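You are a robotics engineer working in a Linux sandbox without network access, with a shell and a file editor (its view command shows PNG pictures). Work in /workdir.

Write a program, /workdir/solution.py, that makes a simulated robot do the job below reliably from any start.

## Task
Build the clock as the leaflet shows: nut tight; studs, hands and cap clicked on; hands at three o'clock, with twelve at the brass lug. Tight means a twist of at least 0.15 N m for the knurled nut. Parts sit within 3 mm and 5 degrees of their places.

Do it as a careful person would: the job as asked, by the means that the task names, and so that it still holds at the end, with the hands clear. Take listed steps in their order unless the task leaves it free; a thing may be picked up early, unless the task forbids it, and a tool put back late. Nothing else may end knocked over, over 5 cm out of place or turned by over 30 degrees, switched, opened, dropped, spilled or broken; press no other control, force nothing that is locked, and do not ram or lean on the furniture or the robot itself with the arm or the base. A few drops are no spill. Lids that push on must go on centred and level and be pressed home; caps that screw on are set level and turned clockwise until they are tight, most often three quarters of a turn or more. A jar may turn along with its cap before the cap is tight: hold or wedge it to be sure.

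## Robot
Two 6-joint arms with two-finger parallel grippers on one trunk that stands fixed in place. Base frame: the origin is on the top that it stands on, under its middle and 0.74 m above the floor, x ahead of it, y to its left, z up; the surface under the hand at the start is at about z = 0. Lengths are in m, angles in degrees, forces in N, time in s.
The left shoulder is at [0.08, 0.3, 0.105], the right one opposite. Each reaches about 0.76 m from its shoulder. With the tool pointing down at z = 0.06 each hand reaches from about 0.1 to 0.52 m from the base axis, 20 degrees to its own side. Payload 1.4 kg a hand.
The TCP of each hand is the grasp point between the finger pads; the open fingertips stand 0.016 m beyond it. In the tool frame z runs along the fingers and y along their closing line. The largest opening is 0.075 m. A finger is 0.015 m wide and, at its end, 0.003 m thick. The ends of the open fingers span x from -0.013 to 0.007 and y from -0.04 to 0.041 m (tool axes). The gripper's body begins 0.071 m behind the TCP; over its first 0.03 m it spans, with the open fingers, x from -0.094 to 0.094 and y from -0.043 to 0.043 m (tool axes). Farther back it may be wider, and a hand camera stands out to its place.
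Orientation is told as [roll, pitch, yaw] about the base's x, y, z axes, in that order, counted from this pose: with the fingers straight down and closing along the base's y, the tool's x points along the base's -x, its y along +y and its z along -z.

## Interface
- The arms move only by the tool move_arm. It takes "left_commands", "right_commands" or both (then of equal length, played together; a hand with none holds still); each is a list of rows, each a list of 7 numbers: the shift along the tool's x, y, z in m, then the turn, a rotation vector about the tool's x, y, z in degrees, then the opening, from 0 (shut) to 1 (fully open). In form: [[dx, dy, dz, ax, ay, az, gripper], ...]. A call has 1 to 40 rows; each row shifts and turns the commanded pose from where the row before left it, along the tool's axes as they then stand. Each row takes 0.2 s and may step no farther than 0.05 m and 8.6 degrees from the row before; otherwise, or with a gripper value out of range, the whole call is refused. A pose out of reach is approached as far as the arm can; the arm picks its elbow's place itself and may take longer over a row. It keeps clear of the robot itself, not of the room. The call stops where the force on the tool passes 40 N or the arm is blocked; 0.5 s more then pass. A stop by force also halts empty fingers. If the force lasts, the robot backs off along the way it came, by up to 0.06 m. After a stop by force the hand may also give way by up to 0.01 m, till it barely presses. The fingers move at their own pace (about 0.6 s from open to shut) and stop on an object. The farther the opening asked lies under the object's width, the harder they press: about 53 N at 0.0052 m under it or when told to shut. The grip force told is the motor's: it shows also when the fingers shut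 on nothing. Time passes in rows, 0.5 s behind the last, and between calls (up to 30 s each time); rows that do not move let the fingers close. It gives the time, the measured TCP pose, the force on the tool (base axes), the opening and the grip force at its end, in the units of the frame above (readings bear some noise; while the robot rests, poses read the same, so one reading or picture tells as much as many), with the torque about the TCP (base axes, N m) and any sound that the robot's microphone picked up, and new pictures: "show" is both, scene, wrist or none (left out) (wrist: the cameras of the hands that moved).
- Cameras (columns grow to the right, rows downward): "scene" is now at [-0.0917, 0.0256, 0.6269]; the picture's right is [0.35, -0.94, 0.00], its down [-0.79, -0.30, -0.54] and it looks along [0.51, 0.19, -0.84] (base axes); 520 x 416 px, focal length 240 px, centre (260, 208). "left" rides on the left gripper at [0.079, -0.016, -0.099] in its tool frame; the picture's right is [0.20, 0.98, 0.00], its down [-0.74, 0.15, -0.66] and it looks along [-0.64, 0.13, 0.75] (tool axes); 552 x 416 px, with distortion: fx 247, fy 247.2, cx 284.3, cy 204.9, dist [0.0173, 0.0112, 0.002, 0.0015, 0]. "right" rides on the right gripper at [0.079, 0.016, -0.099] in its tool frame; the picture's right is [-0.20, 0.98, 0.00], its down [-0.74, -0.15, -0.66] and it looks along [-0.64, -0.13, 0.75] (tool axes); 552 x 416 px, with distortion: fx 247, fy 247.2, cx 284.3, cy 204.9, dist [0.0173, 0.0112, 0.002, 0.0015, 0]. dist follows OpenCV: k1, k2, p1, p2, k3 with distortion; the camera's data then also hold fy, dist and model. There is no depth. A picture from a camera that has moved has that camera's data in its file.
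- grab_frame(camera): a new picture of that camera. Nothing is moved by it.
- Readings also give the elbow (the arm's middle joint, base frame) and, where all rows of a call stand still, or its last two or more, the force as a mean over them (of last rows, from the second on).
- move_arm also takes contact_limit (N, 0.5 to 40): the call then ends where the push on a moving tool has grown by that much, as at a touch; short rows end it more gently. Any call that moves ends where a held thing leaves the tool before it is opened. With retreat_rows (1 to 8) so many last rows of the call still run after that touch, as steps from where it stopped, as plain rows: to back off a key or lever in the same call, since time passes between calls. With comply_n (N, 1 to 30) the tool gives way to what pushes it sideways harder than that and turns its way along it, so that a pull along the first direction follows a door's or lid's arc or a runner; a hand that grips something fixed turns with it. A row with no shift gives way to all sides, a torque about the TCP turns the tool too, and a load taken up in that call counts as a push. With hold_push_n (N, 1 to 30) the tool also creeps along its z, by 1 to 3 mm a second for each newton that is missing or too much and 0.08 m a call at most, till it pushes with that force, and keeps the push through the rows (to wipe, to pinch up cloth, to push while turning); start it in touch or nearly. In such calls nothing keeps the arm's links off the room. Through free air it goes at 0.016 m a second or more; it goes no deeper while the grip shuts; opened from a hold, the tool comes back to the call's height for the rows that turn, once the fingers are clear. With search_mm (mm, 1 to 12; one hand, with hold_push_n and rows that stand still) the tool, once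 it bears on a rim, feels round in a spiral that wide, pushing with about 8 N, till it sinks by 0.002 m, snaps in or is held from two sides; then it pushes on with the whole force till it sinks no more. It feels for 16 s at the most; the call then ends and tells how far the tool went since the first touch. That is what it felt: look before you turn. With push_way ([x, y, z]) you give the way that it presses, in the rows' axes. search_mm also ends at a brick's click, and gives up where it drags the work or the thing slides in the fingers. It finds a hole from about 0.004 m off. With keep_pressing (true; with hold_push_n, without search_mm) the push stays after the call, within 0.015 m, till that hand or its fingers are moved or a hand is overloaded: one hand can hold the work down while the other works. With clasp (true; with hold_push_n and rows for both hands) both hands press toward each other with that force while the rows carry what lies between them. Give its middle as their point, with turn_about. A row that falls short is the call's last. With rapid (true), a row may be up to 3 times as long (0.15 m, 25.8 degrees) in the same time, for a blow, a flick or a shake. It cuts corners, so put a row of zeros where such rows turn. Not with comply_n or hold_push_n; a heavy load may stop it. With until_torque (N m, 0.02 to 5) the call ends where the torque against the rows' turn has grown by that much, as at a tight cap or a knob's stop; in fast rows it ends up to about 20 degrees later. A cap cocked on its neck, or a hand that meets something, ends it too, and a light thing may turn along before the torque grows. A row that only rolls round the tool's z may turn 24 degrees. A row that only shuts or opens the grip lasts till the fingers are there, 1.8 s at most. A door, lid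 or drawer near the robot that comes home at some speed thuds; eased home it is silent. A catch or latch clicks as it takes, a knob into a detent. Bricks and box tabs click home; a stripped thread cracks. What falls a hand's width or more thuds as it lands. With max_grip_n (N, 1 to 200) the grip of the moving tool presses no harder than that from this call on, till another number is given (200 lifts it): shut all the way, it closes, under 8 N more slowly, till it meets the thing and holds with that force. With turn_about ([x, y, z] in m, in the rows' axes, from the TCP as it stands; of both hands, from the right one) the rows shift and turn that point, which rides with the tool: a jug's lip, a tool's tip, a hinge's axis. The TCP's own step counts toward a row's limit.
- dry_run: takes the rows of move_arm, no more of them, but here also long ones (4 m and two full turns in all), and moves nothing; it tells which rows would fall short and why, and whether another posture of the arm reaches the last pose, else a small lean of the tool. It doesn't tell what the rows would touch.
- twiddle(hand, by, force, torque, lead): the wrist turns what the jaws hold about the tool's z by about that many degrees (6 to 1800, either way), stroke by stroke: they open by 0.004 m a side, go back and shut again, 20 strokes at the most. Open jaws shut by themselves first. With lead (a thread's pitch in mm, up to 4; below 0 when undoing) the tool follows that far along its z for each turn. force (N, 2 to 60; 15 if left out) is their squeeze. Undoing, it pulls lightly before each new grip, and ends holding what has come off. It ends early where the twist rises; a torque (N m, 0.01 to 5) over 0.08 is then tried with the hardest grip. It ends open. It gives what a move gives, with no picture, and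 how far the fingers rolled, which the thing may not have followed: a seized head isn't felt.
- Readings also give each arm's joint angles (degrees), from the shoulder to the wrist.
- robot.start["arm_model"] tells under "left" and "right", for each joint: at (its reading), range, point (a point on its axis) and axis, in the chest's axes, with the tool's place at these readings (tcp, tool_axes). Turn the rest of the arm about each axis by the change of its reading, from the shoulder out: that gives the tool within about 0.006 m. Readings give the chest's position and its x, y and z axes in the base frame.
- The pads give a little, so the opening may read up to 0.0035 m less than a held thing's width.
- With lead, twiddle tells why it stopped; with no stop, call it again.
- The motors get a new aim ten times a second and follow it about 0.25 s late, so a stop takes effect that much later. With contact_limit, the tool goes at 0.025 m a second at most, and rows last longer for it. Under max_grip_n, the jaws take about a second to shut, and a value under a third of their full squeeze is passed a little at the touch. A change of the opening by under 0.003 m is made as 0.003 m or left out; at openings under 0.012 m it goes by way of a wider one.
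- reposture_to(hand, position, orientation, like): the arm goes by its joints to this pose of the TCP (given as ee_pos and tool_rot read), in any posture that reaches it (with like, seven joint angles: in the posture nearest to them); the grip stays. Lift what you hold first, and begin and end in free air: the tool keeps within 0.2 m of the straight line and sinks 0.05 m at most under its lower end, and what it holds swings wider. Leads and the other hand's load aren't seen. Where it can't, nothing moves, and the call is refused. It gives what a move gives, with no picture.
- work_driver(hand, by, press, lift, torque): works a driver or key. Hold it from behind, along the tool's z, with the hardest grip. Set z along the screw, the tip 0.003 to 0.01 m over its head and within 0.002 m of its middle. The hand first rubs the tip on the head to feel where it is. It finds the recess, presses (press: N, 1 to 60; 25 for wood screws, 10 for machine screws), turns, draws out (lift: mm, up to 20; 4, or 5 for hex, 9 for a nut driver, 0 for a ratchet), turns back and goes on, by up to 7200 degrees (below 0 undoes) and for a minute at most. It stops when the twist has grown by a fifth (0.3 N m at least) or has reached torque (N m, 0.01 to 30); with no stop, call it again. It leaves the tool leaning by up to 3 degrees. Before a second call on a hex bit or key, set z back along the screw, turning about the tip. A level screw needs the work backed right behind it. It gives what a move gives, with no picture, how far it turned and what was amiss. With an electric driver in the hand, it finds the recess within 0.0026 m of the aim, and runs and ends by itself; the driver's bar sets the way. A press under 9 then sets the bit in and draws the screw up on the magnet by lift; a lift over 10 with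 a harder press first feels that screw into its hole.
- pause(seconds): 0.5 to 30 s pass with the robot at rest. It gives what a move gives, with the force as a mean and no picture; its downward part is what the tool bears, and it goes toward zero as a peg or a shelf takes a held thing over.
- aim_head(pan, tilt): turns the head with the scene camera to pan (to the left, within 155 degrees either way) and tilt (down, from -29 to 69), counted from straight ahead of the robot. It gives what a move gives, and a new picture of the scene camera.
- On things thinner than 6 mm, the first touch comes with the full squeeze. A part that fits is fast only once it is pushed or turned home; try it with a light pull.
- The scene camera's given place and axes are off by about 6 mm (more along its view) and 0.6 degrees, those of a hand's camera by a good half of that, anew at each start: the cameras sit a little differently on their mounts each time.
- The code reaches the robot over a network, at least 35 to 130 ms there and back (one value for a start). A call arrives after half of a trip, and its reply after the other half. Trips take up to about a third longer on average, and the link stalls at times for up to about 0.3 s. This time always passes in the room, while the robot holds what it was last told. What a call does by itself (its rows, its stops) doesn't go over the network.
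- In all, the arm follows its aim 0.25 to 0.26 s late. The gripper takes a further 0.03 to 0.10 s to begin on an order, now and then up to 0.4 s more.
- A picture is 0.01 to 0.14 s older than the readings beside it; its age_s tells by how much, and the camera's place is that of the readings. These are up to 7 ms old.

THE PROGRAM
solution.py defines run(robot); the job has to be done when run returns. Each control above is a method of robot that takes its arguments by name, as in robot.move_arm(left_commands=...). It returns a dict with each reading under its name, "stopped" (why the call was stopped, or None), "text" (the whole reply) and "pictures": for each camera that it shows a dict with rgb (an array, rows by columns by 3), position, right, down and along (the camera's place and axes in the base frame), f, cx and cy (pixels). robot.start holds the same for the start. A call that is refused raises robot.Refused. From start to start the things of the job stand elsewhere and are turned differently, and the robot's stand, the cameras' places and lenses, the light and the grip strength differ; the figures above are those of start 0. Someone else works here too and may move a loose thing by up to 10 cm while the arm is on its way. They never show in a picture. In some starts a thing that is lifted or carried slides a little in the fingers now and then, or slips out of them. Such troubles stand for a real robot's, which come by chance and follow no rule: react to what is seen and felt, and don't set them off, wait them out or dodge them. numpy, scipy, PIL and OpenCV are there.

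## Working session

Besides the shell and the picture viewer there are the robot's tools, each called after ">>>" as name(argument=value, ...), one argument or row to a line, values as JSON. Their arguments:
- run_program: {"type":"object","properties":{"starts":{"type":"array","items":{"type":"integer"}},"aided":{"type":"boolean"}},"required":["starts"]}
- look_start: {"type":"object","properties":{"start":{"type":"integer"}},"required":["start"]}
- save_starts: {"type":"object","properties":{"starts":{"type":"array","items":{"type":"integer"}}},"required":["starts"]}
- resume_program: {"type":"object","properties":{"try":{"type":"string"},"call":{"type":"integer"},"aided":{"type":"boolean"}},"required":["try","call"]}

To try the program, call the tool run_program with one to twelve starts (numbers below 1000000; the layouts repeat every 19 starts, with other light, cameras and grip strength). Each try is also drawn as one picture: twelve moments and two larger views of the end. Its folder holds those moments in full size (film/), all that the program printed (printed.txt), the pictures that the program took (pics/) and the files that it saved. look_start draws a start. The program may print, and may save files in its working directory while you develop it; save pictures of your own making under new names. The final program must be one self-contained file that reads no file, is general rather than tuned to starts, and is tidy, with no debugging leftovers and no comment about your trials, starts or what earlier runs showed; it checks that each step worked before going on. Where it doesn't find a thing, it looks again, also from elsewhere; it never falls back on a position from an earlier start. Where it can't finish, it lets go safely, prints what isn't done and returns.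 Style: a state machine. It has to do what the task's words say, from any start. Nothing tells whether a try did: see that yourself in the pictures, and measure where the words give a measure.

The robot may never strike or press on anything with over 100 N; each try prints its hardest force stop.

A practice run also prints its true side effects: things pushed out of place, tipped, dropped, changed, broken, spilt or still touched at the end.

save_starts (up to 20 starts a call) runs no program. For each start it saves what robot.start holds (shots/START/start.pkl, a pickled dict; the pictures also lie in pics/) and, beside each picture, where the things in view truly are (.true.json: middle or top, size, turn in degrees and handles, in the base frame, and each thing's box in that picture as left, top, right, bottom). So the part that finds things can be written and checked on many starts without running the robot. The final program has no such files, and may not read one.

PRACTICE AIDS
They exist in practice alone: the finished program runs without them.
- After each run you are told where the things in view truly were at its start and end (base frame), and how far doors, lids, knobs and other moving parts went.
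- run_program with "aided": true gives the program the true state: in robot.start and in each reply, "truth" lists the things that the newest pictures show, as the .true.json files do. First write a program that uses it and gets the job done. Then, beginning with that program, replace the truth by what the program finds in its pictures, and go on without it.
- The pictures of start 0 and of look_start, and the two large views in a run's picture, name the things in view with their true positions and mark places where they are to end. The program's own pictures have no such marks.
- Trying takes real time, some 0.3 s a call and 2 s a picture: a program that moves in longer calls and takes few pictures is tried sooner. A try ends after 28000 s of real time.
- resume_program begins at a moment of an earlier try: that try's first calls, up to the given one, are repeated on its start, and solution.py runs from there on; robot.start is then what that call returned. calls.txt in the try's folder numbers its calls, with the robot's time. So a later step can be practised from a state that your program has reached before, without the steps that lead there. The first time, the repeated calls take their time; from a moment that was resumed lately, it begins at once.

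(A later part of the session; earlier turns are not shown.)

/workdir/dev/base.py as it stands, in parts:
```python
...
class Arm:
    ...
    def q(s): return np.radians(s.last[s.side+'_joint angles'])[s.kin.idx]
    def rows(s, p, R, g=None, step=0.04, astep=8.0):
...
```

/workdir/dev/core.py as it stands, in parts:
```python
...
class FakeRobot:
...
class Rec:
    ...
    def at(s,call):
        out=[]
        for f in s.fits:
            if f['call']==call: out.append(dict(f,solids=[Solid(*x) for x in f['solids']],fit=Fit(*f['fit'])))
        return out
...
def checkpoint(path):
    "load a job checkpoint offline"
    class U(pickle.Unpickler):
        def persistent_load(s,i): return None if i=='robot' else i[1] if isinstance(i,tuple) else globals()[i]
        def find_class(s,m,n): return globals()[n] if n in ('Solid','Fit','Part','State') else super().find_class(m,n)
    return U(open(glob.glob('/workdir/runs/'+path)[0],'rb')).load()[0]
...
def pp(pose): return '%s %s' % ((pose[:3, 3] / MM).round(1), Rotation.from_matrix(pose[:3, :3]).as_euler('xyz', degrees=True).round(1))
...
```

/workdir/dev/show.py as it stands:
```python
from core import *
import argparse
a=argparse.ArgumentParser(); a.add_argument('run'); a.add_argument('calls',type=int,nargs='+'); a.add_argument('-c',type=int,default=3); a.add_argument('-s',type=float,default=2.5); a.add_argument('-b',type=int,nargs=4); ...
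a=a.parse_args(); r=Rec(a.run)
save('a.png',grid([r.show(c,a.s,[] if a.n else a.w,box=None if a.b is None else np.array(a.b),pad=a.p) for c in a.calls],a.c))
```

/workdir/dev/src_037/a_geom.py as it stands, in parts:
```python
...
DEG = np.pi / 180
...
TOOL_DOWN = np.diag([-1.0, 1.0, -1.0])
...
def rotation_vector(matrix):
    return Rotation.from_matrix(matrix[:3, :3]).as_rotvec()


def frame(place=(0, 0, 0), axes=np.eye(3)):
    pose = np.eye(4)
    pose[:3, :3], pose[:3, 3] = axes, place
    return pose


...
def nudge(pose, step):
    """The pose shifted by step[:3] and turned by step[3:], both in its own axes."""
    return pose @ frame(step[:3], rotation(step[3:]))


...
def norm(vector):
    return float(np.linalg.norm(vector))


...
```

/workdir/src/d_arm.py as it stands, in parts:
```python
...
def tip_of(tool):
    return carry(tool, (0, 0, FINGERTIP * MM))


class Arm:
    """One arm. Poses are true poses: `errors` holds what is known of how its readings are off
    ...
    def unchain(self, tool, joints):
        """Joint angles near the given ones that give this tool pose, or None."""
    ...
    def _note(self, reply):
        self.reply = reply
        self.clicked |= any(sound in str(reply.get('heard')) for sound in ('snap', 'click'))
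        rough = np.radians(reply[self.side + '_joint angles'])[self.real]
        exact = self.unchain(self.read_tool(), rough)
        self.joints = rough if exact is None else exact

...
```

```bash
cd /workdir && python dev/show.py 038_start55 127 136 144 -c 3 -s 1.9 -b 110 40 450 380
```

```text
(no output)
```

View /workdir/pics/a.png

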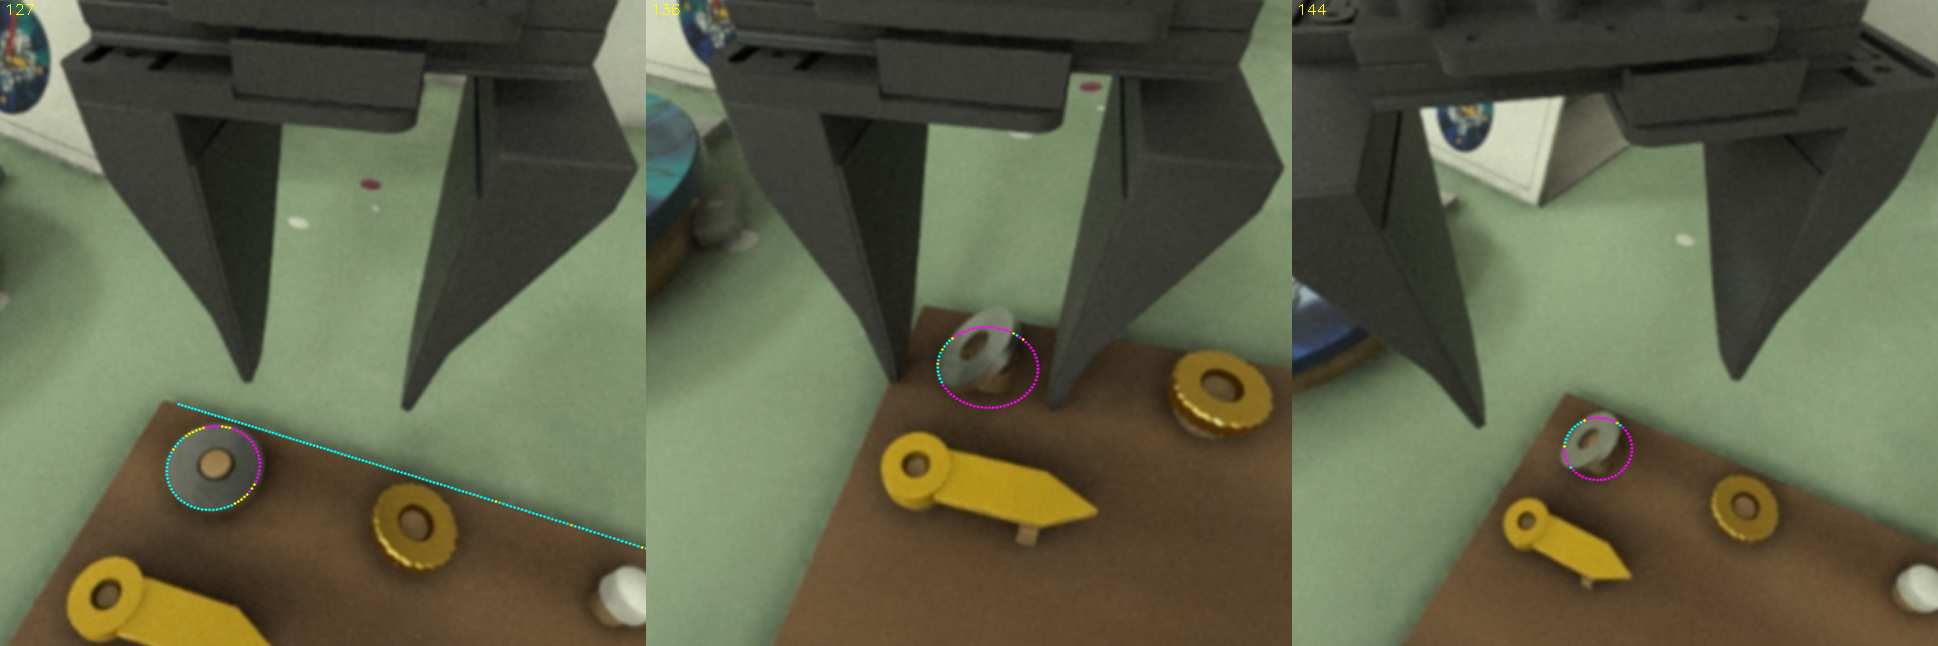

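```bash
cd /workdir && cat > dev/t36.py <<'E'
from core import *
r=Rec('038_start55'); job=checkpoint('038_start55/ck_125_PICK.pkl'); arm=job.rig.left
for c in range(126,137):
    n,kw,rep=r.calls[c-1]
    if n=='move_arm':
        arm._note(rep); rows=np.array(kw['left_commands'])
        print(c,(tip_of(arm.tool)*1000).round(1),rep['left_joint angles'],rep['left_force'],rep['left_opening'],len(rows),(rows[:,:3].sum(0)*1000).round(1),[ (t['centre'],t['tilt']) for t in rep.get('truth') or [] if t['name']=='washer'])
    else: print(c,[ (t['centre'],t['tilt']) for t in rep.get('truth') or [] if t['name']=='washer'])
for c in (127,136):
    for f in r.at(c): print(c,pp(f['guess']),pp(f['fit'].pose),round(f['fit'].quality,2))
print(pp(job.rig.places['washer']))
E
python dev/t36.py; python dev/show.py 038_start55 127 -c 1 -s 2 -b 0 0 552 416
```

```text
126 [ 338.4 -137.2   46. ] [56.8, 56.9, 0.0, 32.4, 73.7, 90.8, 57.3] [-2.7, 5.7, -3.2] 0.044 21 [ -46.4 -192.    72.1] [([0.317, -0.104, 0.018], 0)]
127 [([0.317, -0.104, 0.018], 0)]
128 [ 321.6 -121.1   21.8] [57.4, 57.7, 0.0, 36.4, 75.5, 90.9, 57.8] [2.1, -3.0, 0.3] 0.044 3 [ 5.3 -3.5 20.7] [([0.317, -0.099, 0.018], 41)]
129 [ 310.7 -104.9   13.7] [57.5, 55.3, 0.0, 43.2, 74.7, 91.0, 58.0] [0.4, -0.4, 0.7] 0.044 5 [ 4.4  6.2 10.8] [([0.317, -0.099, 0.018], 41)]
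130 [ 310.8 -104.6   12.7] [57.4, 54.9, 0.0, 44.0, 74.1, 91.0, 58.0] [3.7, -3.9, 1.2] 0.044 1 [0.2 0.2 2. ] [([0.317, -0.099, 0.018], 41)]
131 [ 310.5 -104.6   12.1] [57.5, 54.7, 0.0, 44.6, 73.7, 91.0, 58.0] [1.3, -2.0, 1.4] 0.044 1 [0.1 0.1 2. ] [([0.317, -0.099, 0.018], 41)]
132 [ 310.4 -104.8   11.8] [57.5, 54.7, 0.0, 44.6, 73.6, 91.0, 58.0] [0.6, -0.3, 2.1] 0.044 1 [0.2 0.2 2. ] [([0.317, -0.099, 0.018], 41)]
133 [ 310.1 -104.2   11.3] [57.5, 54.2, 0.0, 45.6, 73.0, 91.0, 58.0] [-1.7, 2.6, 0.1] 0.044 1 [0.2 0.2 2. ] [([0.317, -0.099, 0.018], 41)]
134 [ 309.8 -104.8   11.2] [57.6, 54.2, 0.0, 45.6, 72.9, 91.0, 58.0] [-0.8, 2.1, 0.5] 0.044 1 [0.1 0.1 1.9] [([0.317, -0.099, 0.018], 41)]
135 [ 309.9 -105.2   11.1] [57.6, 54.0, 0.0, 46.0, 72.5, 91.0, 58.0] [0.9, -1.9, 3.6] 0.044 1 [0.2 0.2 2. ] [([0.317, -0.099, 0.018], 41)]
136 [([0.317, -0.099, 0.018], 41)]
127 [ 258.  -164.5    0. ] [  0.    0.  -90.7] [ 256.  -175.3    3.1] [ -0.8  -0.  -90.8] 1.0
127 [ 315.8 -116.    18.3] [  0.    0.  -90.8] [ 314.4 -110.7   18.4] [  0.    0.  -91.4] 0.68
136 [ 314.4 -110.7   20.3] [  0.    0.  -90.8] [ 307.6 -109.3   20.3] [ -0.    0.  -90.7] 0.28
[ 317.6 -105.3   16. ] [  0.    0.  -90.7]
```

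View /workdir/pics/a.png

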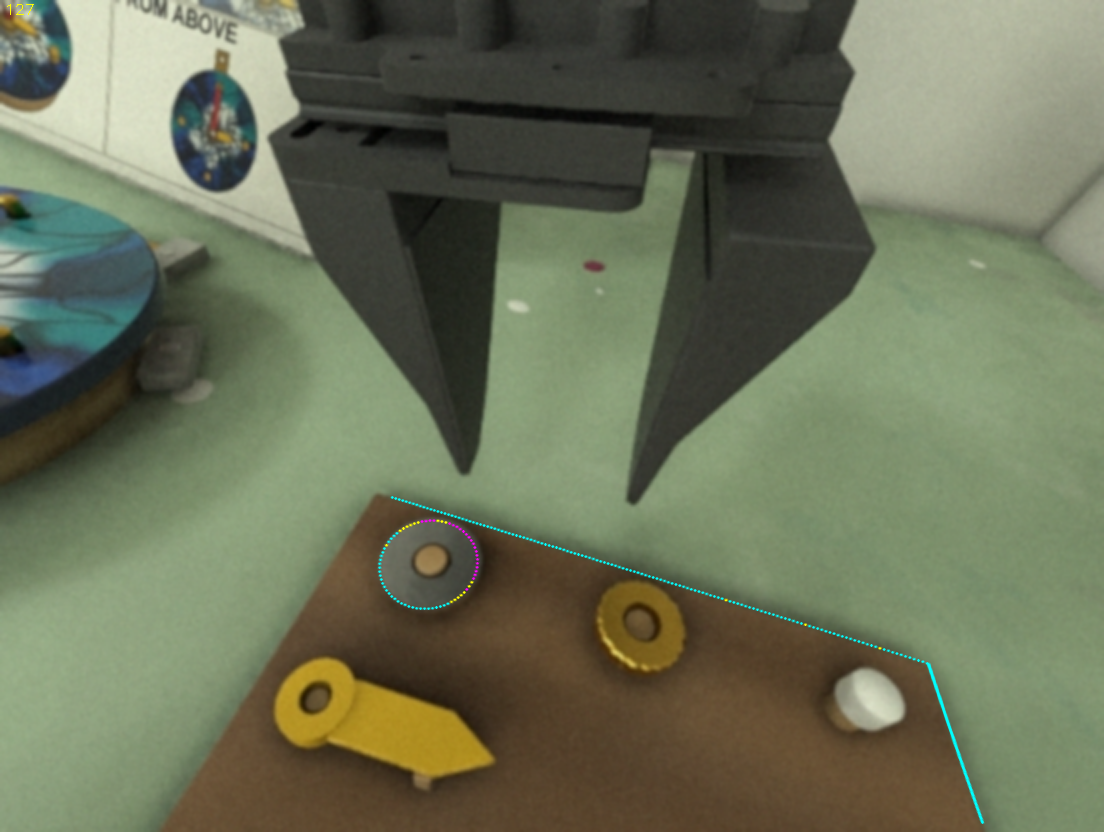

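```bash
cd /workdir && cat > dev/t35.py <<'E'
from core import *
def rd(rep,s): return frame(rep[s+'_ee_pos'],Rotation.from_euler('xyz',rep[s+'_tool_rot'],degrees=True).as_matrix()@TOOL_DOWN)
for run in sorted(glob.glob('/workdir/runs/'+sys.argv[1]+'*')):
  r=Rec(os.path.basename(run)); st=r.start; arms={s:Arm(type('R',(),dict(start=dict(FakeRobot(0).start,**st)))(),s) for s in ('left','right')}
  A={s:rd(st,s) for s in arms}; t=0
  for i,(n,kw,rep) in enumerate(r.calls,1):
    for s in arms:
        if n=='move_arm' and s+'_commands' in kw:
            rows=np.array(kw[s+'_commands']); el=[]; q=arms[s].joints
            for row in rows:
                A[s]=nudge(A[s],np.r_[row[:3],np.radians(row[3:6])])
                if len(rows)>8 or len(sys.argv)>2:
                    q2=arms[s].unchain(A[s],q); q=q if q2 is None else q2; el.append(round(q[2]/DEG))
            M=rd(rep,s); arms[s]._note(rep)
            if rep['stopped'] or 'out of reach' in rep['text']: A[s]=M
            e=(tip_of(M)-tip_of(A[s]))*1000
            if (len(rows)>8 and norm(e)>12) or (len(sys.argv)>2 and int(sys.argv[2])<=i<=int(sys.argv[3])): print(os.path.basename(run),i,s,len(rows),'dt %.1f'%(rep['time_s']-t),e.round(1),np.degrees(rotation_vector(M@A[s].T)).round(1),'elbow',el[::3],el[-1:],rep[s+'_joint angles'][3],((arms[s].joints-q)/DEG).round(1))
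    t=rep.get('time_s',t)
E
python dev/t35.py 038_start55 126 130; python dev/t35.py 038 | cut -c1-220
```

```text
038_start55 99 right 9 dt 2.4 [ -2.3  -4.  -22.1] [-3.   1.6 -0.2] elbow [116, 115, 114] [113] 114.1 [0.1 0.9 0.8 1.7 0.2 0.2]
038_start55 100 right 17 dt 4.0 [ -3.   -1.8 -12.7] [-2.   2.4 -0.4] elbow [113, 116, 128, 143, 152, 155] [155] 155.2 [ 0.4 -0.5  0.5  3.   0.7  0.3]
038_start55 126 left 21 dt 5.0 [ 20.8 -32.4   3.5] [-7.1 -4.2 -0.4] elbow [84, 74, 56, 42, 37, 32, 32] [32] 32.4 [-0.1 -0.3  0.9 -9.3 -0.3 -0.2]
038_start55 128 left 3 dt 1.3 [  7.3 -10.6  -4.2] [-1.8 -0.9 -0.3] elbow [34] [38] 36.4 [-0.1  1.5 -1.7 -1.9 -0.2 -0.3]
038_start55 129 left 5 dt 1.6 [-0.   0.5 -2.6] [ 0.3  0.3 -0.1] elbow [39, 42] [43] 43.2 [-0.1  0.5 -0.2  0.2 -0.1 -0.2]
038_start55 130 left 1 dt 0.7 [ 0.1  0.8 -1.6] [ 0.1  0.2 -0.1] elbow [44] [44] 44.0 [-0.1  0.2  0.1 -0.  -0.1 -0.2]
038_start55 154 left 17 dt 4.2 [ 21.9 -21.1   9.6] [-4.7 -4.9 -0.4] elbow [73, 63, 47, 38, 36, 36] [36] 36.2 [ 0.1 -0.3 -0.2 -6.8  0.1 -0.1]
038_start55 186 left 17 dt 4.2 [ 16.1 -20.5   4.8] [-3.9 -4.  -0.5] elbow [73, 63, 47, 38, 36, 36] [36] 37.5 [ 0.5 -0.7  1.4 -6.8  0.2  0.2]
038_start55 218 left 17 dt 4.1 [ 18.2 -18.9   3.1] [-3.8 -3.9 -0.7] elbow [72, 63, 47, 38, 36, 36] [36] 37.5 [ 0.2 -0.4  1.2 -6.7 -0.  -0.2]
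038_start55 250 left 17 dt 4.1 [ 13.  -15.1  -2.2] [-2.7 -2.8 -0.4] elbow [73, 63, 47, 38, 36, 36] [36] 38.9 [ 0.3 -0.8  2.8 -6.3  0.2  0.1]
038_start55 282 left 17 dt 4.1 [ 12.8 -14.7   1.6] [-3.1 -3.1 -0.5] elbow [73, 63, 47, 38, 36, 36] [36] 39.0 [ 0.2 -1.1  2.6 -6.1  0.  -0.1]
038_start55 314 left 17 dt 4.1 [ 17.8 -19.2   3.8] [-4.  -3.8 -0.5] elbow [73, 63, 47, 38, 36, 36] [36] 37.5 [ 0.2 -0.5  1.3 -6.8 -0.1  0. ]
038_start45 92 right 9 dt 2.4 [ -2.7  -4.5 -17.8] [-2.6  1.3 -0.3] elbow [134, 133, 132] [131] 131.9 [ 0.1  0.6  0.9  1.5  0.4 -0.1]
038_start46 89 right 9 dt 2.4 [ -1.7  -4.7 -21.5] [-3.2  1.3 -0.3] elbow [122, 122, 120] [120] 120.7 [0.1 0.8 0.8 1.8 0.3 0.3]
038_start51 91 right 9 dt 2.4 [ -0.7  -5.2 -24.6] [-3.2  1.2 -0.1] elbow [91, 90, 89] [88] 89.1 [-0.1  1.1  0.7  1.6 -0.1 -0.1]
038_start51 92 right 18 dt 4.2 [ -0.7  -1.3 -12.4] [-2.7  1.3  0.2] elbow [88, 88, 101, 122, 138, 143] [144] 143.6 [-0.1 -0.1 -0.   3.2 -0.4  0.3]
038_start52 101 right 9 dt 2.4 [ -0.4  -4.  -21.8] [-3.1  0.8  0.1] elbow [79, 78, 77] [77] 77.6 [-0.1  1.   0.8  1.5 -0.3  0.1]
038_start52 102 right 19 dt 4.5 [ -1.9  -2.5 -15.1] [-2.6  2.2 -0.3] elbow [77, 81, 95, 118, 137, 145, 146] [146] 145.7 [ 0.2 -0.1  0.   3.3  0.4  0.6]
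038_start53 99 right 9 dt 2.4 [ -1.6  -5.5 -25.1] [-3.5  0.9 -0. ] elbow [101, 100, 99] [98] 99.1 [-0.   0.9  1.   1.7 -0.  -0.1]
038_start53 100 right 17 dt 4.1 [ -1.2  -0.9 -13.3] [-2.1  2.3 -0.4] elbow [98, 99, 112, 133, 146, 148] [148] 148.6 [0.3 0.3 0.2 2.2 0.6 0.6]
038_start54 276 right 9 dt 2.5 [ -1.2  -3.  -18.5] [-2.3  1.6 -0.3] elbow [62, 61, 59] [59] 59.6 [-0.   0.7  0.8  1.4  0.4 -0.2]
038_start54 277 right 22 dt 5.0 [ -1.5  -1.  -13.2] [-2.4  1.4 -0. ] elbow [58, 61, 74, 96, 120, 136, 144, 145] [145] 144.7 [ 0.1  0.2  0.   2.6  0.2 -0.6]
038_start55 99 right 9 dt 2.4 [ -2.3  -4.  -22.1] [-3.   1.6 -0.2] elbow [116, 115, 114] [113] 114.1 [0.1 0.9 0.8 1.7 0.2 0.2]
038_start55 100 right 17 dt 4.0 [ -3.   -1.8 -12.7] [-2.   2.4 -0.4] elbow [113, 116, 128, 143, 152, 155] [155] 155.2 [ 0.4 -0.5  0.5  3.   0.7  0.3]
038_start55 126 left 21 dt 5.0 [ 20.8 -32.4   3.5] [-7.1 -4.2 -0.4] elbow [84, 74, 56, 42, 37, 32, 32] [32] 32.4 [-0.1 -0.3  0.9 -9.3 -0.3 -0.2]
038_start55 154 left 17 dt 4.2 [ 21.9 -21.1   9.6] [-4.7 -4.9 -0.4] elbow [73, 63, 47, 38, 36, 36] [36] 36.2 [ 0.1 -0.3 -0.2 -6.8  0.1 -0.1]
038_start55 186 left 17 dt 4.2 [ 16.1 -20.5   4.8] [-3.9 -4.  -0.5] elbow [73, 63, 47, 38, 36, 36] [36] 37.5 [ 0.5 -0.7  1.4 -6.8  0.2  0.2]
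038_start55 218 left 17 dt 4.1 [ 18.2 -18.9   3.1] [-3.8 -3.9 -0.7] elbow [72, 63, 47, 38, 36, 36] [36] 37.5 [ 0.2 -0.4  1.2 -6.7 -0.  -0.2]
038_start55 250 left 17 dt 4.1 [ 13.  -15.1  -2.2] [-2.7 -2.8 -0.4] elbow [73, 63, 47, 38, 36, 36] [36] 38.9 [ 0.3 -0.8  2.8 -6.3  0.2  0.1]
038_start55 282 left 17 dt 4.1 [ 12.8 -14.7   1.6] [-3.1 -3.1 -0.5] elbow [73, 63, 47, 38, 36, 36] [36] 39.0 [ 0.2 -1.1  2.6 -6.1  0.  -0.1]
038_start55 314 left 17 dt 4.1 [ 17.8 -19.2   3.8] [-4.  -3.8 -0.5] elbow [73, 63, 47, 38, 36, 36] [36] 37.5 [ 0.2 -0.5  1.3 -6.8 -0.1  0. ]
038_start56 99 right 9 dt 2.3 [ -0.6  -3.9 -24.7] [-3.5  1.  -0. ] elbow [107, 107, 106] [106] 106.3 [-0.1  1.   0.6  2.  -0.1 -0.1]
038_start56 100 right 16 dt 3.8 [ -0.7  -2.1 -12.9] [-2.6  1.   0.2] elbow [105, 106, 119, 139, 148, 149] [149] 149.0 [-0.1  0.1  0.3  2.4 -0.3  0.3]
038_start57 110 right 9 dt 2.4 [  0.2  -3.2 -26.1] [-3.5  0.9 -0.1] elbow [102, 102, 101] [100] 100.8 [-0.1  1.1  0.8  1.7 -0.1 -0. ]
038_start57 111 right 18 dt 4.2 [ -1.2  -0.8 -13.4] [-2.4  2.3 -0.2] elbow [100, 100, 112, 132, 147, 152] [152] 152.4 [ 0.2 -0.3  0.2  3.2  0.3  0.5]
038_start58 90 right 9 dt 2.5 [ -1.   -4.6 -20.5] [-3.   0.9 -0. ] elbow [90, 89, 87] [87] 87.6 [-0.   0.8  0.7  1.7 -0.2  0.3]
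038_start59 105 right 9 dt 2.3 [ -1.3  -2.9 -24.6] [-3.3  0.9 -0. ] elbow [93, 93, 91] [91] 92.0 [ 0.1  1.   0.9  1.6 -0.   0.3]
```

```bash
cd /workdir; wc -l src/*.py; ls runs | tail -15; cat dev/build.sh; cat dev/sub.py
```

```text
  102 src/a_geom.py
  214 src/b_vision.py
  148 src/c_models.py
   65 src/c_survey.py
  376 src/d_arm.py
  233 src/e_bench.py
  195 src/f_rig.py
  579 src/g_job.py
 1912 total
037_start48
037_start49
037_start50
038_start44
038_start45
038_start46
038_start51
038_start52
038_start53
038_start54
038_start55
038_start56
038_start57
038_start58
038_start59
#!/bin/bash
# usage: [RESUME=path] [STOP=expr] build.sh [extra.py...]
cd /workdir; (cat src/*.py; echo; echo "RESUME = '$RESUME'"; echo "STOP = lambda job, st: ${STOP:-False}"; cat "$@" /dev/null; cat dev/rec.py) > solution.py; python -c "import ast;ast.parse(open('/workdir/solution.py').read())"
def sub(f,*pairs):
    f='/workdir/'+f; s=open(f).read()
    for a,b in zip(pairs[::2],pairs[1::2]):
        assert s.count(a)==1,(f,s.count(a),a); s=s.replace(a,b)
    open(f,'w').write(s)
def between(f,a,b,new):
    f='/workdir/'+f; s=open(f).read(); i=s.index(a); j=s.index(b,i) if b else len(s); open(f,'w').write(s[:i]+new+s[j:])
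```

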